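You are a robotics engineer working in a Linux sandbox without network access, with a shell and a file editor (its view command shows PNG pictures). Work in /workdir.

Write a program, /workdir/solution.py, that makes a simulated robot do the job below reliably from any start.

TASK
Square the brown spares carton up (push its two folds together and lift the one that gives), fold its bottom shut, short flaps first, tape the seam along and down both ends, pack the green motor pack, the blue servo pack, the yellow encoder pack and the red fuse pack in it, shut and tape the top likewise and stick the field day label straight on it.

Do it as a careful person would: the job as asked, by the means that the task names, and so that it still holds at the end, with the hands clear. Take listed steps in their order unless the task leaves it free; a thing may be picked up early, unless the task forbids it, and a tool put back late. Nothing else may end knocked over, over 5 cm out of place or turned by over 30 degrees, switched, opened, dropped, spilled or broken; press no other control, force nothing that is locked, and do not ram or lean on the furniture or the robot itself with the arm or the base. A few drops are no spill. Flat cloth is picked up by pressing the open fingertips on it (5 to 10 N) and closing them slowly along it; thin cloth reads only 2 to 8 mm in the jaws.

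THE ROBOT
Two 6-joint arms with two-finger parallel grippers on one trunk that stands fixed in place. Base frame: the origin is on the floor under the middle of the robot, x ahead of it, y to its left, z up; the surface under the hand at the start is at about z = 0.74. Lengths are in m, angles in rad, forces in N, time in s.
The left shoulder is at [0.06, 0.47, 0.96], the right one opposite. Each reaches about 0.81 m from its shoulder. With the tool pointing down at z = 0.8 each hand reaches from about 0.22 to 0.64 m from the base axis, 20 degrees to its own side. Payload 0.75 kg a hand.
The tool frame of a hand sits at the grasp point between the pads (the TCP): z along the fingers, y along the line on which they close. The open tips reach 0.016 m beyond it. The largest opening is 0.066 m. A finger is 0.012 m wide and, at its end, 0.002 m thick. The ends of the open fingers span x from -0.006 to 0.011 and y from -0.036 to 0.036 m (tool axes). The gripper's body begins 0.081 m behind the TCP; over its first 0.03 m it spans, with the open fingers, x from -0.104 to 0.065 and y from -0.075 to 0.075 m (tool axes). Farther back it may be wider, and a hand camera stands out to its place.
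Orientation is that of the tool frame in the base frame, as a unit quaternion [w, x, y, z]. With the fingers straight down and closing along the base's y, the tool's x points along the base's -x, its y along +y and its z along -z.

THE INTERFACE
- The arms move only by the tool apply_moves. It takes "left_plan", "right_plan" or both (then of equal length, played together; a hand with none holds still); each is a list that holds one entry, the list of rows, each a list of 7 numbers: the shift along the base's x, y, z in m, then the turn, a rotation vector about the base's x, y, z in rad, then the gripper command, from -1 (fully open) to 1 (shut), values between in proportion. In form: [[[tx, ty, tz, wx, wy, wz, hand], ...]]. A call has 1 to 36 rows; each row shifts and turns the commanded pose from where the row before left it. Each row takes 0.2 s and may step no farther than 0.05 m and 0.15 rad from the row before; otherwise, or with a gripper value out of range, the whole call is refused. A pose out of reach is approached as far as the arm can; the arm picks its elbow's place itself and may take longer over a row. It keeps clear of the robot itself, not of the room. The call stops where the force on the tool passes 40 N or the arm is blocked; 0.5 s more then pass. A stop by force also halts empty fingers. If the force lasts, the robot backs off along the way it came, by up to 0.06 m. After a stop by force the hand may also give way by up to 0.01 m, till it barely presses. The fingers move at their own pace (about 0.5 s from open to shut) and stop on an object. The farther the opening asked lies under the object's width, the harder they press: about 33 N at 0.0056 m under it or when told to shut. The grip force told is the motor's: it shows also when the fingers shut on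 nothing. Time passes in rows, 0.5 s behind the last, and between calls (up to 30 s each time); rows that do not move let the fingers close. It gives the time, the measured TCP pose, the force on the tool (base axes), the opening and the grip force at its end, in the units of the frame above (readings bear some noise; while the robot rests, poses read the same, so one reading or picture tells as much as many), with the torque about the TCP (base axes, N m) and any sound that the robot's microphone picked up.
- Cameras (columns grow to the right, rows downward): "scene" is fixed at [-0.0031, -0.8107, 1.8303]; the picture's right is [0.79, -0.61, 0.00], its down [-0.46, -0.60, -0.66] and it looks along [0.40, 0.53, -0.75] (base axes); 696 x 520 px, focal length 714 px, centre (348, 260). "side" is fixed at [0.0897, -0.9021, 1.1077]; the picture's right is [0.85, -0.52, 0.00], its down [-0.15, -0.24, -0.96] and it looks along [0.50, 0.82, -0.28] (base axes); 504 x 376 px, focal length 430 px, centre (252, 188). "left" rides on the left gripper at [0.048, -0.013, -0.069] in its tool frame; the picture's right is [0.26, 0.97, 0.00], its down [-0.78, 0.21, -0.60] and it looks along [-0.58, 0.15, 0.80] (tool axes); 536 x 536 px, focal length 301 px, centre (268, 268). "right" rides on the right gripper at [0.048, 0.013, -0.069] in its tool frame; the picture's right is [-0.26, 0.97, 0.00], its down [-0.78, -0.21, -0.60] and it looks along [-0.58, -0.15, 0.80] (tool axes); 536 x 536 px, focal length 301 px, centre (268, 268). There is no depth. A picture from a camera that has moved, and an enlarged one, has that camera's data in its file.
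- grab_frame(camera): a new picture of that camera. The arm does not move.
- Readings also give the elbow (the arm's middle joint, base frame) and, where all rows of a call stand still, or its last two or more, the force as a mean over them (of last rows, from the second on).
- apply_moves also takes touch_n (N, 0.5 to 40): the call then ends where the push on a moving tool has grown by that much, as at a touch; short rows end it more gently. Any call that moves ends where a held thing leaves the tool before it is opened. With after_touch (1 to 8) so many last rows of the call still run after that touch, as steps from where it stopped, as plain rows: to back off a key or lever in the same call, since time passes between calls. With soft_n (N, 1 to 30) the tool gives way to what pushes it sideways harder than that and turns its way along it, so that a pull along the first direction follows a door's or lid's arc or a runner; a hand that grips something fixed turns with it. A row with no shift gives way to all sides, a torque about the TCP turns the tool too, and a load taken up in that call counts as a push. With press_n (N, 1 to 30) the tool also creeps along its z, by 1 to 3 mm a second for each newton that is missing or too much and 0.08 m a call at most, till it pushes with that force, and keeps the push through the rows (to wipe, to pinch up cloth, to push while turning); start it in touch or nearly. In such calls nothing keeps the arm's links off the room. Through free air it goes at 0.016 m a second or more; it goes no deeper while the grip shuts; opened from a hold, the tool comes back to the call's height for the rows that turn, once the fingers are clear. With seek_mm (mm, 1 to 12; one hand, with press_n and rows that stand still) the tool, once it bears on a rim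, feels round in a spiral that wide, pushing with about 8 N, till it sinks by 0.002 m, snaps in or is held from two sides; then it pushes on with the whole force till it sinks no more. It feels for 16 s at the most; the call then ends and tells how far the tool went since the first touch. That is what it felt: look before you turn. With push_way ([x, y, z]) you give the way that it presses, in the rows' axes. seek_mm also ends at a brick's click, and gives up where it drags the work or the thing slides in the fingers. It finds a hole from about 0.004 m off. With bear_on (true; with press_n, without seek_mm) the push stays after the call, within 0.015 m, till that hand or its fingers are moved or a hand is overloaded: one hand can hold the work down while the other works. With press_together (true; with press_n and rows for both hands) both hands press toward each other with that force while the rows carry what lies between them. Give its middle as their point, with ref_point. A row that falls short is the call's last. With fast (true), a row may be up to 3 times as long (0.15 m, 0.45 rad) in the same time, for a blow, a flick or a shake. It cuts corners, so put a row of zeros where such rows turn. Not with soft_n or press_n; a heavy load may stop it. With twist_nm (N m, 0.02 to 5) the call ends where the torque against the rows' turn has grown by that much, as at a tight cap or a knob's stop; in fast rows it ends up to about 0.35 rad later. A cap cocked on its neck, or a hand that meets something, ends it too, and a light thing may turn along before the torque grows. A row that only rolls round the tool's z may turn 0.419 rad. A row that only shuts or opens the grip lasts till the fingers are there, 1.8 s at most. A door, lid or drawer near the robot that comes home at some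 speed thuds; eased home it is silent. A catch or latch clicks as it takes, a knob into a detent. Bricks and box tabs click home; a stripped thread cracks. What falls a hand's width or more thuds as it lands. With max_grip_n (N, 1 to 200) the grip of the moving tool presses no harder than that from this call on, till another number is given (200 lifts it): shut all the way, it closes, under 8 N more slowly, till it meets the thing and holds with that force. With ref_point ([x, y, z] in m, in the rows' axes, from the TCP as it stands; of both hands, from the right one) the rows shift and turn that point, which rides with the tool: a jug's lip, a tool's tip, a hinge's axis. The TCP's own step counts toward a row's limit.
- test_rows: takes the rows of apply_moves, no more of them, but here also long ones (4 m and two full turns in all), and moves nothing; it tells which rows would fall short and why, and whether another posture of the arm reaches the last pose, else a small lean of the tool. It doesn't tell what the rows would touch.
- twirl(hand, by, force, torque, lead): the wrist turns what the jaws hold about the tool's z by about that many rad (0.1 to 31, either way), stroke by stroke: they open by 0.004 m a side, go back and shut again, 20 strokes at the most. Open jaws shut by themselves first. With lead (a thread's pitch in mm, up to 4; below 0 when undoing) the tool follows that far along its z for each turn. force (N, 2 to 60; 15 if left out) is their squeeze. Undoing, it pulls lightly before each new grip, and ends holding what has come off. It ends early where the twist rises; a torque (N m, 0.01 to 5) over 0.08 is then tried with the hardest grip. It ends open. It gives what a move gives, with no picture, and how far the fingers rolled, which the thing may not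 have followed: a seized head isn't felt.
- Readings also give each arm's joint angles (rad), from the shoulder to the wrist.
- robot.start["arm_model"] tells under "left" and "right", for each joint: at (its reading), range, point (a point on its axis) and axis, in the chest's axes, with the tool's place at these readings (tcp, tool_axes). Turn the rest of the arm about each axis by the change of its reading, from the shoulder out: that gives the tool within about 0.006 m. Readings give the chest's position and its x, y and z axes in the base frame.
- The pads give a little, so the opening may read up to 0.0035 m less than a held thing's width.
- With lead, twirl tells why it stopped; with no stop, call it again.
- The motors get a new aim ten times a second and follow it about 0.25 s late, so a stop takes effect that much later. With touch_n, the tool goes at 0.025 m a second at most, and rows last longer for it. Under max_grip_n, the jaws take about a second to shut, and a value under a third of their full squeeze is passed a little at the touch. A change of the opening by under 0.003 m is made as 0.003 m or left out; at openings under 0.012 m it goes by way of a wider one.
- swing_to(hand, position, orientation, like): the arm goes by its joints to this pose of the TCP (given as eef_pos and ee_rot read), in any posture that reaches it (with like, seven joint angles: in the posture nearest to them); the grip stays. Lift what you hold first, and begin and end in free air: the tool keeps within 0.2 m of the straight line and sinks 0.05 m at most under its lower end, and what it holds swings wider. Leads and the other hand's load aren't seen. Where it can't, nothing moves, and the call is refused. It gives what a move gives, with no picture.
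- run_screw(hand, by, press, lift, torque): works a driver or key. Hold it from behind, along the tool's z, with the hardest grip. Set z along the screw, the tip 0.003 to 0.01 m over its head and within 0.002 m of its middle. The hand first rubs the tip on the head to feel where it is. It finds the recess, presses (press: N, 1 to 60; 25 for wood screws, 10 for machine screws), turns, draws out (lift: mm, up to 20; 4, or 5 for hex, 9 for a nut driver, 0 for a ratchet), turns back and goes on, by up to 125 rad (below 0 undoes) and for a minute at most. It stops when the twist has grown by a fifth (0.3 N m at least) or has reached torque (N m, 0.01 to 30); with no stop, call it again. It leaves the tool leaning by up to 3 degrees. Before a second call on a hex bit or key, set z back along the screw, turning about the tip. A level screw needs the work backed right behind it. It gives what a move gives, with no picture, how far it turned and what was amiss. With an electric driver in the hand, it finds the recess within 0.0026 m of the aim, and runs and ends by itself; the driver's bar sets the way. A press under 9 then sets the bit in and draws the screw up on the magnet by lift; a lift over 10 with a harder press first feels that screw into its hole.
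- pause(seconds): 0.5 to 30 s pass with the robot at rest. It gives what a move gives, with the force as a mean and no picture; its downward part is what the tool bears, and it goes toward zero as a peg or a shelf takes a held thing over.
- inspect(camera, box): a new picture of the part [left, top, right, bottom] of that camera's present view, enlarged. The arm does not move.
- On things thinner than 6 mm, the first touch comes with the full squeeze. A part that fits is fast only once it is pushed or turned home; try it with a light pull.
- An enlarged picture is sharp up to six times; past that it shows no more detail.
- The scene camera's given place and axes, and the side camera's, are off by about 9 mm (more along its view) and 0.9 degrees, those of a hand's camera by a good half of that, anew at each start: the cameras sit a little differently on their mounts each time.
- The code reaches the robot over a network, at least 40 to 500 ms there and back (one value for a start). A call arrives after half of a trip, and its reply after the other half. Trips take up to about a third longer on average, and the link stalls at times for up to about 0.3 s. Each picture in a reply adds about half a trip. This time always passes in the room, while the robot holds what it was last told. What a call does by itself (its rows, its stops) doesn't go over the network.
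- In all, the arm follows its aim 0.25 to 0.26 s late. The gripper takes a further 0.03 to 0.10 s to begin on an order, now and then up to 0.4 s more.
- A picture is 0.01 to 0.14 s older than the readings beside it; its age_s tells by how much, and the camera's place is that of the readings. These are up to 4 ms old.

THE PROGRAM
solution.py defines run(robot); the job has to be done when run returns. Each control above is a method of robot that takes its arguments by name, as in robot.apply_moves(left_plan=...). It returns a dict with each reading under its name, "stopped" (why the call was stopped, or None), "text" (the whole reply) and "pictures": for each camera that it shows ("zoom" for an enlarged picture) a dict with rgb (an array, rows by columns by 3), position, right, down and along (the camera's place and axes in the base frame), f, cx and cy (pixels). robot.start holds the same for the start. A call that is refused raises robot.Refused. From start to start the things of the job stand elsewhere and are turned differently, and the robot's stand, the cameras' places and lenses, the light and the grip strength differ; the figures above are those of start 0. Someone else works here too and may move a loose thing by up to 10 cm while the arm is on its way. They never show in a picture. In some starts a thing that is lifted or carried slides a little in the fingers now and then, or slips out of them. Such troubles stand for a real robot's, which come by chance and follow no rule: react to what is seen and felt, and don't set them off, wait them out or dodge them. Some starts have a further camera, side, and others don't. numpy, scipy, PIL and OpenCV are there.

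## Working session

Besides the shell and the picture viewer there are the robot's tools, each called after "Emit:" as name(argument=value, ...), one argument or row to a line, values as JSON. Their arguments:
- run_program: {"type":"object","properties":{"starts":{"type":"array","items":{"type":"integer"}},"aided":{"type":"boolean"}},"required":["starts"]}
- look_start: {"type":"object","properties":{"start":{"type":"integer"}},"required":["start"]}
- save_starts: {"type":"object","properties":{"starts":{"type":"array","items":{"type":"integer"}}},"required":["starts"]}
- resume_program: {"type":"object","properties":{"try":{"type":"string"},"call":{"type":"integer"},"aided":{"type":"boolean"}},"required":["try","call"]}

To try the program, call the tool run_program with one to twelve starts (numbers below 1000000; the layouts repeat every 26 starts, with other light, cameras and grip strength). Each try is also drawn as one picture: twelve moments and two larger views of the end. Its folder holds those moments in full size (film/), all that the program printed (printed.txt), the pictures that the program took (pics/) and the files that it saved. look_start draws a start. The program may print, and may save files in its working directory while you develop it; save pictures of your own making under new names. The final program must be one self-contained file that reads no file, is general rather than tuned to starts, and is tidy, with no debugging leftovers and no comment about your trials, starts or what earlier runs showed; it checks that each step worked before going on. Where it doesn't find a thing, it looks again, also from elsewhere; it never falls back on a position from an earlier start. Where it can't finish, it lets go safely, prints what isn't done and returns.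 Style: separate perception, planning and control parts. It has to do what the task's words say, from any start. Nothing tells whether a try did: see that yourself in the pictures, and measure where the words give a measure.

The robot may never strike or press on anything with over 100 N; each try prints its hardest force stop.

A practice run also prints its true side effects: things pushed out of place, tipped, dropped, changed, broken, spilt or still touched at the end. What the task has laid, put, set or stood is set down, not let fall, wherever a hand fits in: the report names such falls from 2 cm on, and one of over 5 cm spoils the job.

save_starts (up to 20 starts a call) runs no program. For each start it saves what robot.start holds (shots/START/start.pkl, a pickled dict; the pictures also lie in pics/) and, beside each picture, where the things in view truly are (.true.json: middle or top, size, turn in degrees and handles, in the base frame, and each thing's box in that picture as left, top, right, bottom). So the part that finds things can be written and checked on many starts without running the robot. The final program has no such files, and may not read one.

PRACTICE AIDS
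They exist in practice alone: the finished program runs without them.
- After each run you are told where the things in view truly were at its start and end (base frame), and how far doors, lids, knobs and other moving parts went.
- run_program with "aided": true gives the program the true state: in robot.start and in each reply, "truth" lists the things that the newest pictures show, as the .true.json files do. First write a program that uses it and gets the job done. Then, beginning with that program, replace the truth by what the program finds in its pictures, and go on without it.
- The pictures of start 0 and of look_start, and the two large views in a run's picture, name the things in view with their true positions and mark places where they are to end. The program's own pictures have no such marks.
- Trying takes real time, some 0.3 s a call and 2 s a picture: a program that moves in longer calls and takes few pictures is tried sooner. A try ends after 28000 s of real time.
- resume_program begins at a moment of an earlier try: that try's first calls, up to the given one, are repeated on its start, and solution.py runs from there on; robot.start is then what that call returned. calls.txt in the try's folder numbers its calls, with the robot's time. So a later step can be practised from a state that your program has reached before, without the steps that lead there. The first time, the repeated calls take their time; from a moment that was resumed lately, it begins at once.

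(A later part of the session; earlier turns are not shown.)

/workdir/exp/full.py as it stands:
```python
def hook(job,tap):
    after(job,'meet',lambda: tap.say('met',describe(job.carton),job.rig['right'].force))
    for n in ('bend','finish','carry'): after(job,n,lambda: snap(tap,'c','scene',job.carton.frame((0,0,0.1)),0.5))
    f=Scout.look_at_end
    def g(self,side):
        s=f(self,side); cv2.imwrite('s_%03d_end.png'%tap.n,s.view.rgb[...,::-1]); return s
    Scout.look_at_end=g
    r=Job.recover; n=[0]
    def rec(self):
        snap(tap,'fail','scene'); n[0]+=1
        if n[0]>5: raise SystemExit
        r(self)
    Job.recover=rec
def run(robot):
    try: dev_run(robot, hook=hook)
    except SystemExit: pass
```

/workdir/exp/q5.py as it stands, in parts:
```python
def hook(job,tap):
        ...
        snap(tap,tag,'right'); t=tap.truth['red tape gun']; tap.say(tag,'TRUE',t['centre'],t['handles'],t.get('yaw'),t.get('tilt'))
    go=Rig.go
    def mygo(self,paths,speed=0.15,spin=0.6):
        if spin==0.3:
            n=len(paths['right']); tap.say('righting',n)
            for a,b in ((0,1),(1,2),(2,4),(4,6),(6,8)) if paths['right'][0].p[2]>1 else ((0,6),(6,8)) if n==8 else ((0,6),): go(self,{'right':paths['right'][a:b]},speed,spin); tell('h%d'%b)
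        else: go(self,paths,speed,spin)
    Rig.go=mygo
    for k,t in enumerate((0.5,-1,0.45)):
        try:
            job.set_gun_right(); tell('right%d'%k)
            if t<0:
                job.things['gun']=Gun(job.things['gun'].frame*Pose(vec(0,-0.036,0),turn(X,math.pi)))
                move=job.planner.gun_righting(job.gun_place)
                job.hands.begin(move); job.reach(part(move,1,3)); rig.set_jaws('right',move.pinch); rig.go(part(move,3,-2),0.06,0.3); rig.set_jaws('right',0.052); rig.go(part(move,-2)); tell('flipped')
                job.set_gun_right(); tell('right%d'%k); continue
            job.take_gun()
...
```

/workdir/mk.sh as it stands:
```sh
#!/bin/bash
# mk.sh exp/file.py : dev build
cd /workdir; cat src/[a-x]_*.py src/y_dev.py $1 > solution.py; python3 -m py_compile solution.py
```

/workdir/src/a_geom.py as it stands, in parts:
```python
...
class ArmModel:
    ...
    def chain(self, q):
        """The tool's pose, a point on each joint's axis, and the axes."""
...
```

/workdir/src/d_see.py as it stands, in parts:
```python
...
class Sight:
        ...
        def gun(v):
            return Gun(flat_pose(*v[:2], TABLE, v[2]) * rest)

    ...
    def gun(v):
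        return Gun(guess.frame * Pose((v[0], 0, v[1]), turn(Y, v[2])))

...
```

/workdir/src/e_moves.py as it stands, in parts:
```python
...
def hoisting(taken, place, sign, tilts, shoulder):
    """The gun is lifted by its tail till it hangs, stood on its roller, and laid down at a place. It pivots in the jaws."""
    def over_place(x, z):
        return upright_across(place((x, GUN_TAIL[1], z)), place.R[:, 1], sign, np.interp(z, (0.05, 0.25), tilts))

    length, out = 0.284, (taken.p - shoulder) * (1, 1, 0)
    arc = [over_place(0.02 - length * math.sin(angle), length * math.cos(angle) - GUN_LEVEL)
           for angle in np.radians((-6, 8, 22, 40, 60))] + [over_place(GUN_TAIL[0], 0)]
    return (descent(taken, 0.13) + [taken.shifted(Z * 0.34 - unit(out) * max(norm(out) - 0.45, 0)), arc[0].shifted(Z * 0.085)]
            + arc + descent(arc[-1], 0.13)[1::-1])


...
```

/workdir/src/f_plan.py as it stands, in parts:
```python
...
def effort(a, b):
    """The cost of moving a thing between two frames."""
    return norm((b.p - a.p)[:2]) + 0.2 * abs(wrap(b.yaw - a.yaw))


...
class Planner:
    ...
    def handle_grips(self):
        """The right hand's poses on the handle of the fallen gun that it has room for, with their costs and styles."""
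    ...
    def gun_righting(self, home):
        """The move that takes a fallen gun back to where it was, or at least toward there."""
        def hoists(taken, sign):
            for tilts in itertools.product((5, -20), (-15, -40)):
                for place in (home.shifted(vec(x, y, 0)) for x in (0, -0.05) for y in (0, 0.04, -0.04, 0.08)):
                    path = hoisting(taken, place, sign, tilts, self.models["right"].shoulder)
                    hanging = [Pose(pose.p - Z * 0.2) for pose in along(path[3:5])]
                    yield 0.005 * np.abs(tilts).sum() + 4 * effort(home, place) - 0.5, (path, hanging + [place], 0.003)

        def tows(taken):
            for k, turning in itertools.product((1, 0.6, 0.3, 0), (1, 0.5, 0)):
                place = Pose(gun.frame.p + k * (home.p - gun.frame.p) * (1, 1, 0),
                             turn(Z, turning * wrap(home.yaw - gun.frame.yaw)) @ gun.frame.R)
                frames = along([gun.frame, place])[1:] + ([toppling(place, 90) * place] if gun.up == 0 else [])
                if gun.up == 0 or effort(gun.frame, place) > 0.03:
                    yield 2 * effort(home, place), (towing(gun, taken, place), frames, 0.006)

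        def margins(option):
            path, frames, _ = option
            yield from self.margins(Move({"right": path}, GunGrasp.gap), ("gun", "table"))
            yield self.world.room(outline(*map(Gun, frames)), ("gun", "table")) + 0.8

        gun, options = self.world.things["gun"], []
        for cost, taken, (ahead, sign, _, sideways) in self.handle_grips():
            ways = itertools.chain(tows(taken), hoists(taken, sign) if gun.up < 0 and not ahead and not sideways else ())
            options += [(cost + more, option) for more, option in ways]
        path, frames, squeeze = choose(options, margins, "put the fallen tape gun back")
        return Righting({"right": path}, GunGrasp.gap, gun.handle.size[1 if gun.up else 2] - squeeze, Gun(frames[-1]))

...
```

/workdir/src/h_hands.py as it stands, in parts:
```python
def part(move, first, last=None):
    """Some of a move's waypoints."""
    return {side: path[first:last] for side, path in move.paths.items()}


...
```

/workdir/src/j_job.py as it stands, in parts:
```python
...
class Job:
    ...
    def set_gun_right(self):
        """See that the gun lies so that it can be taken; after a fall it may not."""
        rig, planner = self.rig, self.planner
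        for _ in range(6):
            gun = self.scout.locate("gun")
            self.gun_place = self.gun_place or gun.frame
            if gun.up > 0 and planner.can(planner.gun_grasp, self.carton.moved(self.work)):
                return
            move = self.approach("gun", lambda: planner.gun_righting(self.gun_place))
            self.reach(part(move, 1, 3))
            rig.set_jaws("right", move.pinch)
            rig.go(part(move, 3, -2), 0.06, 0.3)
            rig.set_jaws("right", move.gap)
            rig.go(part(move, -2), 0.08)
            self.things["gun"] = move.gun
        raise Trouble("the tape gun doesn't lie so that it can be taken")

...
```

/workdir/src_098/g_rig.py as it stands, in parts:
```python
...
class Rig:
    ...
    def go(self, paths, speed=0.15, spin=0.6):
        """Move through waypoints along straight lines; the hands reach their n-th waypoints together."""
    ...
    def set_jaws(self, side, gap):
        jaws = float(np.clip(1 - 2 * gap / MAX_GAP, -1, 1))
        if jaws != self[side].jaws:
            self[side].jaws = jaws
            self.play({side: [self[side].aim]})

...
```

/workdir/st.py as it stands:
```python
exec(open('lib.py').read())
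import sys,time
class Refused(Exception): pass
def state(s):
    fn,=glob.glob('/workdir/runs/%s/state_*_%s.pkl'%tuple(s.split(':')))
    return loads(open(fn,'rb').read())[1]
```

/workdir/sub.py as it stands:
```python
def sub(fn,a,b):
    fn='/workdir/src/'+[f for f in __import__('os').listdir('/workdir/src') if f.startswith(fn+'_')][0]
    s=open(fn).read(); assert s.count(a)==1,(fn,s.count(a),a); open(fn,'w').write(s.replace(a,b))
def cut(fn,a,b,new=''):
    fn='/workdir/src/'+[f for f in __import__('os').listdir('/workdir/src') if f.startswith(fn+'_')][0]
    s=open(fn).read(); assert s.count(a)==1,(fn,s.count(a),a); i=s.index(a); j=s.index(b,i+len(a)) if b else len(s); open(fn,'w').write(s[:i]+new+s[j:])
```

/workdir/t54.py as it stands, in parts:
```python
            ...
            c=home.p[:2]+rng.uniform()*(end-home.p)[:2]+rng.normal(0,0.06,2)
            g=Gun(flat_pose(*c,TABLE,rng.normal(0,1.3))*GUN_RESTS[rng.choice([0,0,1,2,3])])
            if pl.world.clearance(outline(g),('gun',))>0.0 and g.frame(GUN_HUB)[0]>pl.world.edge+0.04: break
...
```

```bash
cd /workdir; for s in 2 8; do grep "^#" runs/100_start$s/log.txt | grep -v find_pack | cut -c1-170; echo; done
```

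```text
# find_flat_carton  sleeve(0.422 -0.164 -73.9) 2 3.3s TRUE in [0.376, -0.173, 0.818] y-74.0 tNone bb=0 bt=0 bw=178 fb=0 lb=0 lw=2 rb=0 rt=0 rw=2
# find_gun  (0.574 -0.549 -5.9) up1 z[0.1 1.  0. ] 2.0s 
# find_feeder  (0.608 0.051 34.1) 6.9s 
# find_gun  (0.573 -0.550 -6.7) up1 z[0.1 1.  0. ] 0.4s 
# right0 TRUE [0.567, -0.548, 0.769] [[0.472, -0.554, 0.769]] -7.0 0
# fell0 TRUE [0.579, -0.541, 0.789] [[0.609, -0.629, 0.772]] 109.0 90
# state 68
# find_gun  (0.585 -0.538 107.7) up0 z[-0.1  0.3 -0.9] 0.6s 
# righting 8
# h6 TRUE [0.572, -0.536, 0.792] [[0.478, -0.524, 0.779]] -7.0 91
# h8 TRUE [0.565, -0.586, 0.794] [[0.472, -0.565, 0.789]] -20.0 44
# find_gun  (0.574 -0.600 -16.8) up1 z[0.3 1.  0. ] 0.5s 
# right0 TRUE [0.567, -0.601, 0.769] [[0.473, -0.589, 0.769]] -18.0 0
# find_gun  (0.573 -0.601 -17.1) up1 z[0.3 1.  0. ] 0.4s 
# right1 TRUE [0.567, -0.601, 0.769] [[0.473, -0.589, 0.769]] -18.0 0
# righting 6
# h6 TRUE [0.573, -0.52, 0.77] [[0.478, -0.516, 0.77]] -13.0 1
# flipped TRUE [0.573, -0.521, 0.769] [[0.478, -0.517, 0.769]] -13.0 0
# find_gun  (0.578 -0.527 -15.0) up1 z[0.3 1.  0. ] 0.5s 
# right1 TRUE [0.573, -0.521, 0.769] [[0.478, -0.517, 0.769]] -13.0 0
# find_gun  (0.579 -0.523 -13.0) up1 z[0.2 1.  0. ] 0.4s 
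# right2 TRUE [0.573, -0.521, 0.769] [[0.478, -0.517, 0.769]] -13.0 0
# fell2 TRUE [0.682, -0.498, 0.769] [[0.716, -0.587, 0.769]] 101.0 0
# state 135
# find_gun  (0.684 -0.496 102.9) up1 z[-1.  -0.2  0. ] 0.5s 
# righting 6
# h6 TRUE [0.566, -0.537, 0.78] [[0.472, -0.55, 0.776]] -2.0 21
# find_gun  (0.574 -0.551 -0.8) up1 z[0. 1. 0.] 0.3s 
# right2 TRUE [0.568, -0.552, 0.769] [[0.474, -0.566, 0.769]] -2.0 0

# find_flat_carton  sleeve(0.383 -0.289 -7.5) 2 3.3s TRUE in [0.377, -0.331, 0.818] y-7.0 tNone bb=0 bt=0 bw=178 fb=0 ft=0 lb=0 lt=0 lw=2 rb=0
# find_gun  (0.432 -0.630 15.7) up1 z[-0.3  1.   0. ] 1.8s 
# find_feeder  (0.503 0.011 -0.4) 7.1s 
# find_gun  (0.431 -0.631 15.0) up1 z[-0.3  1.   0. ] 0.4s 
# right0 TRUE [0.433, -0.629, 0.769] [[0.347, -0.67, 0.769]] 15.0 0
# fell0 TRUE [0.414, -0.552, 0.827] [[0.431, -0.599, 0.908]] 110.0 90
# state 69
# find_gun  (0.463 -0.561 171.3) up0 z[-0.4  0.1 -0.9] 0.8s 
# find_gun  (0.440 -0.552 150.0) up0 z[-0.3  0.2 -0.9] 1.1s 
# find_gun  (0.455 -0.653 110.0) up0 z[-0.1  0.3 -0.9] 0.5s 
# righting 8
# h6 TRUE [0.433, -0.634, 0.791] [[0.467, -0.722, 0.778]] 111.0 89
# h8 TRUE [0.479, -0.615, 0.794] [[0.506, -0.706, 0.793]] 98.0 40
# find_gun  (0.477 -0.603 80.0) up1 z[-1.   0.2  0. ] 0.5s 
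# right0 TRUE [0.481, -0.602, 0.769] [[0.481, -0.697, 0.769]] 79.0 0
# find_gun  (0.477 -0.602 79.8) up1 z[-1.   0.2  0. ] 0.4s 
# right1 TRUE [0.481, -0.602, 0.769] [[0.481, -0.697, 0.769]] 79.0 0
# righting 6
# h6 TRUE [0.421, -0.592, 0.769] [[0.335, -0.634, 0.769]] 15.0 0
# flipped TRUE [0.42, -0.592, 0.769] [[0.335, -0.634, 0.769]] 15.0 0
# find_gun  (0.419 -0.594 15.7) up1 z[-0.3  1.   0. ] 0.5s 
# right1 TRUE [0.42, -0.592, 0.769] [[0.335, -0.634, 0.769]] 15.0 0
# find_gun  (0.419 -0.593 16.1) up1 z[-0.3  1.   0. ] 0.6s 
# right2 TRUE [0.42, -0.592, 0.769] [[0.335, -0.634, 0.769]] 15.0 0
# fell2 TRUE [0.499, -0.494, 0.773] [[0.58, -0.543, 0.769]] 139.0 6
# state 156
# find_gun  (0.493 -0.498 139.3) up1 z[-0.7 -0.8  0. ] 0.6s 
# right2 TRUE [0.499, -0.494, 0.773] [[0.58, -0.543, 0.769]] 139.0 6
```

```bash
cd /workdir; cat > /tmp/ed.py <<'EOF'
from sub import *
sub('f','''4 * effort(home, place) - 0.5, (path''','''4 * effort(home, place) - 2, (path''')
sub('f','''yield 2 * effort(home, place), (towing''','''yield 3 * effort(home, place), (towing''')
EOF
PYTHONPATH=. python3 /tmp/ed.py; sed -i 's/enumerate((0.5,-1,0.45))/enumerate((-1,))/' exp/q5.py; ./mk.sh exp/q5.py
```

```text
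(no output)
```

Emit:
run_program(
  starts=[2,8],
  aided=true,
)

```text
start 2: the program ran to its end; ended at 191 s after 104 calls; force stops 0; side effects: none; picture: runs/101_start2/film.png
truly, at the start (base frame, m): brown spares carton middle [0.419, -0.161, 0.742], turned -74.0 degrees; green motor pack middle [0.448, 0.062, 0.76], turned -99.0 degrees; brown spares carton inside top [0.376, -0.173, 0.818], turned -74.0 degrees; blue servo pack middle [0.48, 0.187, 0.757], turned -167.0 degrees; yellow encoder pack middle [0.461, 0.271, 0.759], turned 45.0 degrees; red fuse pack middle [0.365, 0.214, 0.752], turned -3.0 degrees; field day label middle [0.604, 0.054, 0.815], turned -55.0 degrees; brown spares carton left wall middle [0.409, -0.128, 0.748], turned to 2.0 degrees (shut 90.0, open 0.0); brown spares carton left bottom flap middle [0.327, -0.15, 0.748], turned to 0.0 degrees (shut 90.0, open 0.0); brown spares carton front bottom flap middle [0.333, -0.185, 0.742], turned to 0.0 degrees (shut 90.0, open 0.0); brown spares carton left top flap middle [0.491, -0.105, 0.748], turned to 0.0 degrees (shut 90.0, open 0.0); brown spares carton front top flap middle [0.504, -0.137, 0.742], turned to 0.0 degrees (shut 90.0, open 0.0); brown spares carton back wall middle [0.459, -0.306, 0.751], turned to 178.0 degrees (shut 90.0, open 0.0); brown spares carton back bottom flap middle [0.374, -0.33, 0.751], turned to 0.0 degrees (shut 90.0, open 0.0); brown spares carton back top flap middle [0.545, -0.282, 0.751], turned to 0.0 degrees (shut 90.0, open 0.0); brown spares carton right wall middle [0.469, -0.34, 0.744], turned to 2.0 degrees (shut 90.0, open 0.0)
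truly, at the end (base frame, m): brown spares carton middle [0.419, -0.161, 0.742], turned -74.0 degrees; green motor pack middle [0.448, 0.062, 0.76], turned -99.0 degrees; brown spares carton inside top [0.376, -0.173, 0.818], turned -74.0 degrees; blue servo pack middle [0.48, 0.187, 0.757], turned -167.0 degrees; yellow encoder pack middle [0.461, 0.271, 0.759], turned 45.0 degrees; red fuse pack middle [0.365, 0.214, 0.752], turned -3.0 degrees; field day label middle [0.604, 0.054, 0.815], turned -55.0 degrees; red tape gun middle [0.524, -0.59, 0.769], turned -7.0 degrees; parcel tape roll middle [0.417, -0.724, 0.764], turned 91.0 degrees; brown spares carton right bottom flap middle [0.387, -0.362, 0.744], turned to -0.0 degrees (shut 90.0, open 0.0); brown spares carton right wall middle [0.469, -0.34, 0.744], turned to 2.0 degrees (shut 90.0, open 0.0); brown spares carton back bottom flap middle [0.374, -0.33, 0.751], turned to 0.0 degrees (shut 90.0, open 0.0); brown spares carton back wall middle [0.459, -0.306, 0.751], turned to 178.0 degrees (shut 90.0, open 0.0); parcel tape roll middle [0.64, -0.722, 0.764], turned 90.0 degrees; brown spares carton right top flap middle [0.55, -0.317, 0.744], turned to -0.0 degrees (shut 90.0, open 0.0); brown spares carton back top flap middle [0.545, -0.282, 0.751], turned to 0.0 degrees (shut 90.0, open 0.0)
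truly, parts that move: brown spares carton left wall turns from 90 (shut) to 0 (open) degrees: 2 at the start, 2 to 2 on the way, 2 at the end; brown spares carton left bottom flap turns from 90 (shut) to 0 (open) degrees: 0 at the start, 0 to 0 on the way, 0 at the end; brown spares carton front bottom flap turns from 90 (shut) to 0 (open) degrees: 0 at the start, 0 to 0 on the way, 0 at the end; brown spares carton left top flap turns from 90 (shut) to 0 (open) degrees: 0 at the start, 0 to 0 on the way, 0 at the end; brown spares carton front top flap turns from 90 (shut) to 0 (open) degrees: 0 at the start, 0 to 0 on the way, 0 at the end; brown spares carton back wall turns from 90 (shut) to 0 (open) degrees: 178 at the start, 178 to 178 on the way, 178 at the end; brown spares carton back bottom flap turns from 90 (shut) to 0 (open) degrees: 0 at the start, 0 to 0 on the way, 0 at the end; brown spares carton back top flap turns from 90 (shut) to 0 (open) degrees: 0 at the start, 0 to 0 on the way, 0 at the end

start 8: the program ran to its end; ended at 153 s after 73 calls; force stops 1, the hardest at 54 N; side effects: sp gun is still touched; picture: runs/101_start8/film.png
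truly, at the start (base frame, m): brown spares carton middle [0.383, -0.287, 0.742], turned -7.0 degrees; green motor pack middle [0.329, 0.038, 0.76], turned -167.0 degrees; brown spares carton inside top [0.377, -0.331, 0.818], turned -7.0 degrees; blue servo pack middle [0.58, -0.101, 0.757], turned 53.0 degrees; yellow encoder pack middle [0.421, -0.121, 0.759], turned 109.0 degrees; red fuse pack middle [0.402, 0.117, 0.752], turned 161.0 degrees; field day label middle [0.501, 0.013, 0.815], turned -90.0 degrees; brown spares carton left bottom flap middle [0.337, -0.367, 0.748], turned to 0.0 degrees (shut 90.0, open 0.0); brown spares carton front bottom flap middle [0.371, -0.375, 0.742], turned to 0.0 degrees (shut 90.0, open 0.0); brown spares carton left wall middle [0.348, -0.282, 0.748], turned to 2.0 degrees (shut 90.0, open 0.0); brown spares carton back bottom flap middle [0.52, -0.394, 0.751], turned to 0.0 degrees (shut 90.0, open 0.0); brown spares carton back wall middle [0.532, -0.306, 0.751], turned to 178.0 degrees (shut 90.0, open 0.0); brown spares carton left top flap middle [0.359, -0.198, 0.748], turned to 0.0 degrees (shut 90.0, open 0.0); brown spares carton right bottom flap middle [0.555, -0.395, 0.744], turned to -0.0 degrees (shut 90.0, open 0.0); brown spares carton front top flap middle [0.394, -0.199, 0.742], turned to 0.0 degrees (shut 90.0, open 0.0); red tape gun middle [0.433, -0.629, 0.769], turned 15.0 degrees
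truly, at the end (base frame, m): green motor pack middle [0.329, 0.038, 0.76], turned -167.0 degrees; brown spares carton inside top [0.377, -0.331, 0.818], turned -7.0 degrees; blue servo pack middle [0.58, -0.101, 0.757], turned 53.0 degrees; yellow encoder pack middle [0.421, -0.121, 0.759], turned 109.0 degrees; red fuse pack middle [0.402, 0.117, 0.752], turned 161.0 degrees; field day label middle [0.501, 0.013, 0.815], turned -90.0 degrees; red tape gun middle [0.261, -0.692, 0.882], turned 99.0 degrees; parcel tape roll middle [0.37, -0.82, 0.764], turned 90.0 degrees; brown spares carton left bottom flap middle [0.337, -0.367, 0.748], turned to 0.0 degrees (shut 90.0, open 0.0)
truly, parts that move: brown spares carton left bottom flap turns from 90 (shut) to 0 (open) degrees: 0 at the start, 0 to 0 on the way, 0 at the end; brown spares carton front bottom flap turns from 90 (shut) to 0 (open) degrees: 0 at the start, 0 to 0 on the way, 0 at the end; brown spares carton left wall turns from 90 (shut) to 0 (open) degrees: 2 at the start, 2 to 2 on the way, 2 at the end; brown spares carton back bottom flap turns from 90 (shut) to 0 (open) degrees: 0 at the start, 0 to 0 on the way, 0 at the end; brown spares carton back wall turns from 90 (shut) to 0 (open) degrees: 178 at the start, 178 to 178 on the way, 178 at the end; brown spares carton left top flap turns from 90 (shut) to 0 (open) degrees: 0 at the start, 0 to 0 on the way, 0 at the end; brown spares carton right bottom flap turns from 90 (shut) to 0 (open) degrees: -0 at the start, -0 to -0 on the way, -0 at the end; brown spares carton front top flap turns from 90 (shut) to 0 (open) degrees: 0 at the start, 0 to 0 on the way, 0 at the end
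0 stopped in row 5 (right hand): the force on the tool passed its limit at 54 N (the readings are from after the stop); the commanded pose is now the measured one
```

```bash
cd /workdir; for s in 2 8; do grep "^#" runs/101_start$s/log.txt | grep -v find_pack | cut -c1-170; echo; done
```

```text
# find_flat_carton  sleeve(0.423 -0.163 -74.1) 2 2.7s TRUE in [0.376, -0.173, 0.818] y-74.0 tNone bb=0 bt=0 bw=178 fb=0 lb=0 lw=2 rb=0 rt=0 rw=2
# find_gun  (0.573 -0.548 -5.8) up1 z[0.1 1.  0. ] 1.4s 
# find_feeder  (0.607 0.052 34.6) 5.7s 
# find_gun  (0.573 -0.550 -6.9) up1 z[0.1 1.  0. ] 0.3s 
# right0 TRUE [0.567, -0.548, 0.769] [[0.472, -0.554, 0.769]] -7.0 0
# righting 8
# h1 TRUE [0.475, -0.541, 0.964] [[0.449, -0.554, 1.054]] -11.0 75
# h2 TRUE [0.615, -0.635, 0.962] [[0.581, -0.614, 1.048]] -6.0 113
# h4 TRUE [0.557, -0.625, 0.884] [[0.517, -0.605, 0.968]] -5.0 117
# h6 TRUE [0.463, -0.616, 0.854] [[0.394, -0.59, 0.914]] -7.0 140
# h8 TRUE [0.531, -0.628, 0.767] [[0.441, -0.599, 0.761]] -7.0 176
# flipped TRUE [0.532, -0.627, 0.767] [[0.441, -0.599, 0.761]] -7.0 176
# find_gun  (0.542 -0.630 -8.1) up-1 z[-0.1 -1.   0. ] 0.2s 
# righting 8
# h1 TRUE [0.454, -0.615, 0.972] [[0.418, -0.592, 1.057]] -9.0 114
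# h2 TRUE [0.607, -0.6, 0.964] [[0.583, -0.613, 1.055]] -10.0 76
# h4 TRUE [0.548, -0.595, 0.89] [[0.519, -0.606, 0.979]] -11.0 73
# h6 TRUE [0.463, -0.585, 0.861] [[0.395, -0.592, 0.926]] -9.0 44
# h8 TRUE [0.526, -0.59, 0.771] [[0.431, -0.596, 0.765]] -7.0 4
# find_gun  (0.531 -0.592 -6.8) up1 z[0.1 1.  0. ] 0.3s 
# right0 TRUE [0.524, -0.59, 0.769] [[0.429, -0.597, 0.769]] -7.0 0

# find_flat_carton  sleeve(0.383 -0.291 -7.8) 2 2.7s TRUE in [0.377, -0.331, 0.818] y-7.0 tNone bb=0 bt=0 bw=178 fb=0 ft=0 lb=0 lt=0 lw=2 rb=0
# find_gun  (0.432 -0.632 15.0) up1 z[-0.3  1.   0. ] 1.2s 
# find_feeder  (0.505 0.009 -1.1) 5.5s 
# find_gun  (0.430 -0.632 15.0) up1 z[-0.3  1.   0. ] 0.3s 
# right0 TRUE [0.433, -0.629, 0.769] [[0.347, -0.67, 0.769]] 15.0 0
# righting 8
# h1 TRUE [0.348, -0.653, 0.963] [[0.329, -0.676, 1.053]] 16.0 75
# h2 TRUE [0.48, -0.647, 0.954] [[0.478, -0.631, 1.048]] 171.0 89
# h4 TRUE [0.414, -0.642, 0.883] [[0.413, -0.641, 0.978]] 104.0 90
# h6 TRUE [0.264, -0.614, 0.831] [[0.27, -0.659, 0.914]] 100.0 94
# TROUBLE stopped in row 5 (right hand): the force on the tool passed its limit at 54 N (the readings are from after the stop); the commanded pose is now the measured one
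# trouble TRUE [0.259, -0.618, 0.829] [[0.262, -0.67, 0.908]] 96.0 95
```

```bash
cd /workdir; cat > /tmp/ed.py <<'EOF'
from sub import *
sub('f','''        def hoists(taken, sign):
            for tilts in itertools.product((5, -20), (-15, -40)):''','''        def hoists(taken, sign, tilt):
            """The hand leans back so far that the gun hangs with its roller ahead, and doesn't stand on it."""
            for tilts in itertools.product((5, -20), (tilt - 42, tilt - 55)):''')
sub('f','''(ahead, sign, _, sideways) in self.handle_grips():
            ways = itertools.chain(tows(taken), hoists(taken, sign) if gun.up < 0 and not ahead and not sideways else ())''','''(ahead, sign, tilt, sideways) in self.handle_grips():
            ways = itertools.chain(tows(taken), hoists(taken, sign, tilt) if gun.up < 0 and ahead == sideways == 0 else ())''')
sub('e','''np.radians((-6, 8, 22, 40, 60))]''','''np.radians((8, 22, 40, 60))]''')
sub('e','''stood on its roller, and laid down at a place''','''and is laid down at a place, roller first''')
sub('j','''            rig.go(part(move, 3, -2), 0.06, 0.3)
            rig.set_jaws("right", move.gap)
''','''            try:
                rig.go(part(move, 3, -2), 0.06, 0.3)
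            finally:
                rig.set_jaws("right", move.gap)
''')
EOF
PYTHONPATH=. python3 /tmp/ed.py; sed 's/rng.choice(\[0,0,1,2,3\])/1/; s/r=(g.up.*home);/r=pl.can(pl.gun_righting,home) and (pl.gun_righting(home).gun.up>0 or (J.things.update(gun=pl.gun_righting(home).gun), pl.can(pl.gun_righting,home) and pl.gun_righting(home).gun.up>0)[1]);/' t54.py > /tmp/b.py; OMP_NUM_THREADS=1 python3 /tmp/b.py 1 2; ./mk.sh exp/full.py
```

```text
26 26 1.3120393386253943 4.034531354904175
```

Emit:
run_program(
  starts=[18,19,20,21,22,23,24,25,34],
  aided=true,
)

```text
start 18: the program ran to its end; ended at 614 s after 413 calls; force stops 0; side effects: none; picture: runs/102_start18/film.png
truly, at the start (base frame, m): brown spares carton middle [0.379, -0.094, 0.742], turned -84.0 degrees; green motor pack middle [0.364, 0.105, 0.76], turned 169.0 degrees; brown spares carton inside top [0.334, -0.099, 0.818], turned -84.0 degrees; blue servo pack middle [0.509, 0.184, 0.757], turned -130.0 degrees; yellow encoder pack middle [0.51, 0.274, 0.759], turned -127.0 degrees; red fuse pack middle [0.364, 0.221, 0.752], turned 95.0 degrees; field day label middle [0.625, 0.146, 0.815], turned -60.0 degrees; brown spares carton left bottom flap middle [0.291, -0.068, 0.748], turned to 0.0 degrees (shut 90.0, open 0.0); brown spares carton front bottom flap middle [0.29, -0.103, 0.742], turned to 0.0 degrees (shut 90.0, open 0.0); brown spares carton left wall middle [0.375, -0.059, 0.748], turned to 2.0 degrees (shut 90.0, open 0.0); brown spares carton back bottom flap middle [0.306, -0.252, 0.751], turned to 0.0 degrees (shut 90.0, open 0.0); brown spares carton back wall middle [0.394, -0.243, 0.751], turned to 178.0 degrees (shut 90.0, open 0.0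); brown spares carton left top flap middle [0.46, -0.051, 0.748], turned to 0.0 degrees (shut 90.0, open 0.0); brown spares carton front top flap middle [0.467, -0.085, 0.742], turned to 0.0 degrees (shut 90.0, open 0.0); brown spares carton right bottom flap middle [0.313, -0.287, 0.744], turned to -0.0 degrees (shut 90.0, open 0.0); brown spares carton right wall middle [0.397, -0.278, 0.744], turned to 2.0 degrees (shut 90.0, open 0.0)
truly, at the end (base frame, m): brown spares carton middle [0.364, -0.193, 0.866], turned -50.0 degrees; green motor pack middle [0.363, 0.459, 0.76], turned 177.0 degrees; brown spares carton inside top [0.423, -0.144, 0.911], turned -50.0 degrees; blue servo pack middle [0.343, 0.335, 0.757], turned 110.0 degrees; yellow encoder pack middle [0.443, 0.359, 0.759], turned 164.0 degrees; red fuse pack middle [0.364, 0.221, 0.752], turned 95.0 degrees; field day label middle [0.625, 0.146, 0.815], turned -60.0 degrees; brown spares carton left bottom flap middle [0.376, -0.085, 0.91], turned to 94.9 degrees (shut 90.0, open 0.0); brown spares carton left wall middle [0.351, -0.056, 0.866], turned to 90.9 degrees (shut 90.0, open 0.0); red tape gun middle [0.504, -0.47, 0.769], turned 24.0 degrees; brown spares carton back bottom flap middle [0.451, -0.117, 0.917], turned to 90.5 degrees (shut 90.0, open 0.0); brown spares carton front bottom flap middle [0.393, -0.168, 0.917], turned to 90.5 degrees (shut 90.0, open 0.0); brown spares carton left top flap middle [0.351, -0.056, 0.782], turned to 0.0 degrees (shut 90.0, open 0.0); brown spares carton right wall middle [0.494, -0.229, 0.866], turned to 90.9 degrees (shut 90.0, open 0.0); brown spares carton right bottom flap middle [0.469, -0.2, 0.91], turned to 94.2 degrees (shut 90.0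, open 0.0); brown spares carton back wall middle [0.481, -0.093, 0.866], turned to 89.1 degrees (shut 90.0, open 0.0)
truly, parts that move: brown spares carton left bottom flap turns from 90 (shut) to 0 (open) degrees: 0 at the start, 0 to 154.5 on the way, 94.9 at the end; brown spares carton front bottom flap turns from 90 (shut) to 0 (open) degrees: 0 at the start, -25 to 90.5 on the way, 90.5 at the end; brown spares carton left wall turns from 90 (shut) to 0 (open) degrees: 2 at the start, 2 to 135 on the way, 90.9 at the end; brown spares carton back bottom flap turns from 90 (shut) to 0 (open) degrees: 0 at the start, -30.3 to 90.5 on the way, 90.5 at the end; brown spares carton back wall turns from 90 (shut) to 0 (open) degrees: 178 at the start, 45 to 178 on the way, 89.1 at the end; brown spares carton left top flap turns from 90 (shut) to 0 (open) degrees: 0 at the start, 0 to 0 on the way, 0 at the end; brown spares carton front top flap turns from 90 (shut) to 0 (open) degrees: 0 at the start, -0.3 to 1.6 on the way, 1.1 at the end; brown spares carton right bottom flap turns from 90 (shut) to 0 (open) degrees: -0 at the start, -0 to 155.7 on the way, 94.2 at the end
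Trouble in squaring the carton up: the fold doesn't give.
Trouble in squaring the carton up: the fold doesn't give.
Trouble in taping its bottom: the tape doesn't run all along the seam and down both ends.
Trouble in taping its bottom: there is no room or no reach to take the tape gun.
Trouble in taping its bottom: there is no room or no reach to take the tape gun.
Trouble in taping its bottom: there is no room or no reach to take the tape gun.

start 19: the program ran to its end; ended at 621 s after 423 calls; force stops 0; side effects: none; picture: runs/102_start19/film.png
truly, at the start (base frame, m): brown spares carton middle [0.462, -0.107, 0.742], turned -84.0 degrees; green motor pack middle [0.49, 0.08, 0.76], turned 39.0 degrees; brown spares carton inside top [0.418, -0.111, 0.818], turned -84.0 degrees; blue servo pack middle [0.506, 0.203, 0.757], turned -9.0 degrees; yellow encoder pack middle [0.443, 0.309, 0.759], turned -80.0 degrees; red fuse pack middle [0.397, 0.191, 0.752], turned -80.0 degrees; field day label middle [0.619, 0.088, 0.815], turned -93.0 degrees; brown spares carton left bottom flap middle [0.374, -0.08, 0.748], turned to 0.0 degrees (shut 90.0, open 0.0); brown spares carton front bottom flap middle [0.373, -0.115, 0.742], turned to 0.0 degrees (shut 90.0, open 0.0); brown spares carton back bottom flap middle [0.388, -0.265, 0.751], turned to 0.0 degrees (shut 90.0, open 0.0); brown spares carton left wall middle [0.458, -0.072, 0.748], turned to 2.0 degrees (shut 90.0, open 0.0); brown spares carton right bottom flap middle [0.395, -0.299, 0.744], turned to -0.0 degrees (shut 90.0, open 0.0); brown spares carton back wall middle [0.476, -0.256, 0.751], turned to 178.0 degrees (shut 90.0, open 0.0); brown spares carton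 right wall middle [0.48, -0.291, 0.744], turned to 2.0 degrees (shut 90.0, open 0.0); brown spares carton left top flap middle [0.543, -0.064, 0.748], turned to 0.0 degrees (shut 90.0, open 0.0); brown spares carton front top flap middle [0.55, -0.098, 0.742], turned to 0.0 degrees (shut 90.0, open 0.0)
truly, at the end (base frame, m): brown spares carton middle [0.374, -0.177, 0.866], turned -51.0 degrees; green motor pack middle [0.544, 0.443, 0.76], turned -4.0 degrees; brown spares carton inside top [0.433, -0.128, 0.911], turned -51.0 degrees; blue servo pack middle [0.543, 0.216, 0.757], turned -73.0 degrees; yellow encoder pack middle [0.443, 0.309, 0.759], turned -80.0 degrees; red fuse pack middle [0.402, 0.42, 0.752], turned -8.0 degrees; field day label middle [0.619, 0.088, 0.815], turned -93.0 degrees; brown spares carton left bottom flap middle [0.387, -0.075, 0.91], turned to 94.2 degrees (shut 90.0, open 0.0); brown spares carton right bottom flap middle [0.484, -0.187, 0.905], turned to 102.6 degrees (shut 90.0, open 0.0); brown spares carton left wall middle [0.364, -0.044, 0.866], turned to 87.4 degrees (shut 90.0, open 0.0); brown spares carton right wall middle [0.506, -0.217, 0.866], turned to 87.4 degrees (shut 90.0, open 0.0); brown spares carton front bottom flap middle [0.403, -0.153, 0.917], turned to 90.4 degrees (shut 90.0, open 0.0); brown spares carton back bottom flap middle [0.467, -0.109, 0.917], turned to 90.6 degrees (shut 90.0, open 0.0); brown spares carton left top flap middle [0.364, -0.044, 0.782], turned to 0.0 degrees (shut 90.0, open 0.0); brown spares carton right top flap middle [0.506, -0.217, 0.782], turned to -0.1 degrees (shut 90.0, open 0.0); brown spares carton back wall middle [0.497, -0.085, 0.866], turned to 92.6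 degrees (shut 90.0, open 0.0)
truly, parts that move: brown spares carton left bottom flap turns from 90 (shut) to 0 (open) degrees: 0 at the start, 0 to 155.7 on the way, 94.2 at the end; brown spares carton front bottom flap turns from 90 (shut) to 0 (open) degrees: 0 at the start, -25.8 to 90.7 on the way, 90.4 at the end; brown spares carton back bottom flap turns from 90 (shut) to 0 (open) degrees: 0 at the start, -31.8 to 90.7 on the way, 90.6 at the end; brown spares carton left wall turns from 90 (shut) to 0 (open) degrees: 2 at the start, 2 to 135 on the way, 87.4 at the end; brown spares carton right bottom flap turns from 90 (shut) to 0 (open) degrees: -0 at the start, -0 to 169.5 on the way, 102.6 at the end; brown spares carton back wall turns from 90 (shut) to 0 (open) degrees: 178 at the start, 45 to 178 on the way, 92.6 at the end; brown spares carton right wall turns from 90 (shut) to 0 (open) degrees: 2 at the start, 2 to 135 on the way, 87.4 at the end; brown spares carton left top flap turns from 90 (shut) to 0 (open) degrees: 0 at the start, 0 to 0 on the way, 0 at the end
Trouble in squaring the carton up: the fold doesn't give.
Trouble in squaring the carton up: the fold doesn't give.
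Trouble in turning it over: there is no room or no reach to roll the carton over.
Trouble in turning it over: there is no room or no reach to roll the carton over.
Trouble in turning it over: there is no room or no reach to roll the carton over.
Trouble in turning it over: there is no room or no reach to roll the carton over.

start 20: the program ran to its end; ended at 1225 s after 885 calls; force stops 0; side effects: none; picture: runs/102_start20/film.png
truly, at the start (base frame, m): brown spares carton middle [0.383, -0.21, 0.742], turned -86.0 degrees; green motor pack middle [0.455, 0.154, 0.76], turned -75.0 degrees; brown spares carton inside top [0.338, -0.213, 0.818], turned -86.0 degrees; blue servo pack middle [0.452, 0.02, 0.757], turned -148.0 degrees; yellow encoder pack middle [0.355, 0.003, 0.759], turned 168.0 degrees; red fuse pack middle [0.34, 0.212, 0.752], turned -112.0 degrees; field day label middle [0.551, 0.03, 0.815], turned -87.0 degrees; brown spares carton back wall middle [0.393, -0.36, 0.751], turned to 178.0 degrees (shut 90.0, open 0.0); brown spares carton back top flap middle [0.481, -0.354, 0.751], turned to 0.0 degrees (shut 90.0, open 0.0); brown spares carton right wall middle [0.395, -0.395, 0.744], turned to 2.0 degrees (shut 90.0, open 0.0); brown spares carton right top flap middle [0.48, -0.389, 0.744], turned to -0.0 degrees (shut 90.0, open 0.0); brown spares carton back bottom flap middle [0.304, -0.366, 0.751], turned to 0.0 degrees (shut 90.0, open 0.0); brown spares carton right bottom flap middle [0.31, -0.401, 0.744], turned to -0.0 degrees (shut 90.0, open 0.0); brown spares carton front top flap middle [0.471, -0.205, 0.742], turned to 0.0 degrees (shut 90.0, open 0.0); brown spares carton left wall middle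 [0.38, -0.175, 0.748], turned to 2.0 degrees (shut 90.0, open 0.0); brown spares carton left top flap middle [0.465, -0.17, 0.748], turned to 0.0 degrees (shut 90.0, open 0.0)
truly, at the end (base frame, m): brown spares carton middle [0.468, -0.088, 0.792], turned -55.0 degrees; green motor pack middle [0.436, -0.115, 0.767], turned 126.0 degrees; brown spares carton inside top [0.405, -0.133, 0.748], turned -55.0 degrees; blue servo pack middle [0.383, -0.148, 0.76], turned 127.0 degrees; yellow encoder pack middle [0.38, -0.154, 0.796], turned 36.0 degrees; red fuse pack middle [0.382, 0.277, 0.752], turned -31.0 degrees; field day label middle [0.551, 0.031, 0.815], turned -87.0 degrees; brown spares carton back top flap middle [0.323, -0.199, 0.869], turned to -48.0 degrees (shut 90.0, open 0.0); brown spares carton left top flap middle [0.343, -0.045, 0.877], turned to 1.4 degrees (shut 90.0, open 0.0); brown spares carton right top flap middle [0.472, -0.227, 0.877], turned to -0.0 degrees (shut 90.0, open 0.0); brown spares carton front top flap middle [0.492, -0.072, 0.868], turned to -49.7 degrees (shut 90.0, open 0.0); brown spares carton back wall middle [0.346, -0.182, 0.792], turned to 92.5 degrees (shut 90.0, open 0.0); brown spares carton left wall middle [0.343, -0.044, 0.792], turned to 87.5 degrees (shut 90.0, open 0.0); brown spares carton right wall middle [0.472, -0.227, 0.792], turned to 87.5 degrees (shut 90.0, open 0.0); brown spares carton back bottom flap middle [0.378, -0.16, 0.742], turned to 90.0 degrees (shut 90.0, open 0.0); brown spares carton left bottom flap middle [0.366, -0.074, 0.746], turned to 89.8 degrees (shut 90.0, open 0.0)
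truly, parts that move: brown spares carton back wall turns from 90 (shut) to 0 (open) degrees: 178 at the start, 45 to 178 on the way, 92.5 at the end; brown spares carton back top flap turns from 90 (shut) to 0 (open) degrees: 0 at the start, -87.3 to 6.4 on the way, -48 at the end; brown spares carton right wall turns from 90 (shut) to 0 (open) degrees: 2 at the start, 2 to 135 on the way, 87.5 at the end; brown spares carton right top flap turns from 90 (shut) to 0 (open) degrees: -0 at the start, -0 to -0 on the way, -0 at the end; brown spares carton back bottom flap turns from 90 (shut) to 0 (open) degrees: 0 at the start, -30.8 to 90.4 on the way, 90 at the end; brown spares carton right bottom flap turns from 90 (shut) to 0 (open) degrees: -0 at the start, -0 to 155.4 on the way, 89.8 at the end; brown spares carton front top flap turns from 90 (shut) to 0 (open) degrees: 0 at the start, -89.9 to 1.4 on the way, -49.7 at the end; brown spares carton left wall turns from 90 (shut) to 0 (open) degrees: 2 at the start, 2 to 135 on the way, 87.5 at the end
Trouble in packing the green pack: a hand is held up on its way.
Trouble in packing the blue pack: a hand is held up on its way.
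Trouble in packing the yellow pack: the yellow pack doesn't lie in its place.
Trouble in packing the yellow pack: the yellow pack doesn't lie in its place.
Trouble in packing the yellow pack: the yellow pack doesn't lie in its place.
Trouble in packing the yellow pack: the yellow pack doesn't lie in its place.

start 21: the program ran to its end; ended at 1410 s after 921 calls; force stops 0; side effects: none; picture: runs/102_start21/film.png
truly, at the start (base frame, m): brown spares carton middle [0.428, -0.251, 0.742], turned -80.0 degrees; green motor pack middle [0.353, 0.039, 0.76], turned -168.0 degrees; brown spares carton inside top [0.384, -0.259, 0.818], turned -80.0 degrees; blue servo pack middle [0.427, -0.064, 0.757], turned -66.0 degrees; yellow encoder pack middle [0.493, 0.034, 0.759], turned -35.0 degrees; red fuse pack middle [0.356, 0.156, 0.752], turned 141.0 degrees; field day label middle [0.623, -0.036, 0.815], turned -61.0 degrees; brown spares carton back bottom flap middle [0.368, -0.415, 0.751], turned to 0.0 degrees (shut 90.0, open 0.0); brown spares carton back wall middle [0.455, -0.398, 0.751], turned to 178.0 degrees (shut 90.0, open 0.0); brown spares carton front bottom flap middle [0.341, -0.267, 0.742], turned to 0.0 degrees (shut 90.0, open 0.0); brown spares carton right bottom flap middle [0.378, -0.448, 0.744], turned to -0.0 degrees (shut 90.0, open 0.0); brown spares carton left bottom flap middle [0.338, -0.232, 0.748], turned to 0.0 degrees (shut 90.0, open 0.0); brown spares carton right wall middle [0.462, -0.433, 0.744], turned to 2.0 degrees (shut 90.0, open 0.0); brown spares carton left wall middle [0.422, -0.217, 0.748], turned to 2.0 degrees (shut 90.0, open 0.0); brown spares carton back top flap middle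 [0.543, -0.382, 0.751], turned to 0.0 degrees (shut 90.0, open 0.0); brown spares carton right top flap middle [0.545, -0.418, 0.744], turned to -0.0 degrees (shut 90.0, open 0.0)
truly, at the end (base frame, m): brown spares carton middle [0.474, -0.085, 0.792], turned -55.0 degrees; green motor pack middle [0.441, -0.112, 0.767], turned -54.0 degrees; brown spares carton inside top [0.411, -0.129, 0.748], turned -55.0 degrees; blue servo pack middle [0.391, -0.147, 0.76], turned 129.0 degrees; yellow encoder pack middle [0.389, -0.148, 0.796], turned -145.0 degrees; red fuse pack middle [0.399, 0.239, 0.752], turned 147.0 degrees; field day label middle [0.623, -0.036, 0.815], turned -61.0 degrees; brown spares carton back top flap middle [0.328, -0.195, 0.868], turned to -48.6 degrees (shut 90.0, open 0.0); brown spares carton left top flap middle [0.349, -0.041, 0.877], turned to 1.1 degrees (shut 90.0, open 0.0); brown spares carton right top flap middle [0.477, -0.223, 0.877], turned to -0.0 degrees (shut 90.0, open 0.0); brown spares carton front top flap middle [0.498, -0.068, 0.867], turned to -50.7 degrees (shut 90.0, open 0.0); brown spares carton back wall middle [0.352, -0.179, 0.792], turned to 92.5 degrees (shut 90.0, open 0.0); brown spares carton left wall middle [0.348, -0.041, 0.792], turned to 87.5 degrees (shut 90.0, open 0.0); brown spares carton right wall middle [0.477, -0.224, 0.792], turned to 87.5 degrees (shut 90.0, open 0.0); brown spares carton back bottom flap middle [0.383, -0.157, 0.742], turned to 89.9 degrees (shut 90.0, open 0.0); brown spares carton left bottom flap middle [0.372, -0.071, 0.746], turned to 89.7 degrees (shut 90.0, open 0.0)
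truly, parts that move: brown spares carton back bottom flap turns from 90 (shut) to 0 (open) degrees: 0 at the start, -31.1 to 90.4 on the way, 89.9 at the end; brown spares carton back wall turns from 90 (shut) to 0 (open) degrees: 178 at the start, 45 to 178 on the way, 92.5 at the end; brown spares carton front bottom flap turns from 90 (shut) to 0 (open) degrees: 0 at the start, -25.7 to 90.4 on the way, 90.1 at the end; brown spares carton right bottom flap turns from 90 (shut) to 0 (open) degrees: -0 at the start, -0 to 155.5 on the way, 89.7 at the end; brown spares carton left bottom flap turns from 90 (shut) to 0 (open) degrees: 0 at the start, 0 to 155.5 on the way, 89.7 at the end; brown spares carton right wall turns from 90 (shut) to 0 (open) degrees: 2 at the start, 2 to 135 on the way, 87.5 at the end; brown spares carton left wall turns from 90 (shut) to 0 (open) degrees: 2 at the start, 2 to 135 on the way, 87.5 at the end; brown spares carton back top flap turns from 90 (shut) to 0 (open) degrees: 0 at the start, -88.1 to 4.7 on the way, -48.6 at the end
Trouble in packing the yellow pack: the yellow pack doesn't lie in its place.
Trouble in packing the yellow pack: the yellow pack doesn't lie in its place.
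Trouble in packing the yellow pack: the yellow pack doesn't lie in its place.
Trouble in packing the yellow pack: the yellow pack doesn't lie in its place.
Trouble in packing the yellow pack: the yellow pack doesn't lie in its place.
FAILED at 10 921

start 22: the program ran to its end; ended at 1524 s after 992 calls; force stops 0; side effects: none; picture: runs/102_start22/film.png
truly, at the start (base frame, m): brown spares carton middle [0.454, -0.288, 0.742], turned -68.0 degrees; green motor pack middle [0.326, -0.073, 0.76], turned 98.0 degrees; brown spares carton inside top [0.413, -0.305, 0.818], turned -68.0 degrees; blue servo pack middle [0.532, -0.054, 0.757], turned 105.0 degrees; yellow encoder pack middle [0.363, 0.185, 0.759], turned 107.0 degrees; red fuse pack middle [0.449, 0.116, 0.752], turned -167.0 degrees; field day label middle [0.624, -0.149, 0.815], turned -69.0 degrees; brown spares carton left bottom flap middle [0.362, -0.287, 0.748], turned to 0.0 degrees (shut 90.0, open 0.0); brown spares carton front bottom flap middle [0.371, -0.321, 0.742], turned to 0.0 degrees (shut 90.0, open 0.0); brown spares carton left wall middle [0.441, -0.256, 0.748], turned to 2.0 degrees (shut 90.0, open 0.0); brown spares carton back bottom flap middle [0.427, -0.461, 0.751], turned to 0.0 degrees (shut 90.0, open 0.0); brown spares carton back wall middle [0.509, -0.428, 0.751], turned to 178.0 degrees (shut 90.0, open 0.0); brown spares carton left top flap middle [0.52, -0.224, 0.748], turned to 0.0 degrees (shut 90.0, open 0.0); brown spares carton front top flap middle [0.537, -0.256, 0.742], turned to 0.0 degrees (shut 90.0, open 0.0); brown spares carton right bottom flap middle [0.443, -0.492, 0.744], turned to -0.0 degrees (shut 90.0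, open 0.0); brown spares carton right wall middle [0.522, -0.461, 0.744], turned to 2.0 degrees (shut 90.0, open 0.0)
truly, at the end (base frame, m): brown spares carton middle [0.496, 0.041, 0.792], turned -73.0 degrees; green motor pack middle [0.453, 0.03, 0.767], turned 106.0 degrees; brown spares carton inside top [0.423, 0.018, 0.748], turned -73.0 degrees; blue servo pack middle [0.389, 0.01, 0.76], turned 106.0 degrees; yellow encoder pack middle [0.394, 0.01, 0.796], turned -164.0 degrees; red fuse pack middle [0.46, 0.031, 0.799], turned 15.0 degrees; field day label middle [0.391, 0.013, 0.845], turned 16.0 degrees; brown spares carton left top flap middle [0.399, 0.091, 0.837], turned to 93.4 degrees (shut 90.0, open 0.0); brown spares carton left wall middle [0.389, 0.128, 0.792], turned to 91.8 degrees (shut 90.0, open 0.0); brown spares carton right top flap middle [0.444, -0.05, 0.837], turned to 93.5 degrees (shut 90.0, open 0.0); brown spares carton right wall middle [0.454, -0.086, 0.792], turned to 91.8 degrees (shut 90.0, open 0.0); brown spares carton back top flap middle [0.384, 0.012, 0.843], turned to 90.4 degrees (shut 90.0, open 0.0); brown spares carton front top flap middle [0.459, 0.029, 0.843], turned to 90.3 degrees (shut 90.0, open 0.0); brown spares carton left bottom flap middle [0.399, 0.091, 0.745], turned to 89.7 degrees (shut 90.0, open 0.0); parcel tape roll middle [0.58, 0.18, 0.764], turned 90.0 degrees; brown spares carton back wall middle [0.347, 0.001, 0.792], turned to 88.2 degrees (shut 90.0, open 0.0)
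truly, parts that move: brown spares carton left bottom flap turns from 90 (shut) to 0 (open) degrees: 0 at the start, 0 to 155.6 on the way, 89.7 at the end; brown spares carton front bottom flap turns from 90 (shut) to 0 (open) degrees: 0 at the start, -25.3 to 90.5 on the way, 90 at the end; brown spares carton left wall turns from 90 (shut) to 0 (open) degrees: 2 at the start, 2 to 135 on the way, 91.8 at the end; brown spares carton back bottom flap turns from 90 (shut) to 0 (open) degrees: 0 at the start, -31.2 to 90.5 on the way, 90 at the end; brown spares carton back wall turns from 90 (shut) to 0 (open) degrees: 178 at the start, 45 to 178 on the way, 88.2 at the end; brown spares carton left top flap turns from 90 (shut) to 0 (open) degrees: 0 at the start, 0 to 154.7 on the way, 93.4 at the end; brown spares carton front top flap turns from 90 (shut) to 0 (open) degrees: 0 at the start, -90.8 to 90.4 on the way, 90.3 at the end; brown spares carton right bottom flap turns from 90 (shut) to 0 (open) degrees: -0 at the start, -0.1 to 155 on the way, 89.7 at the end
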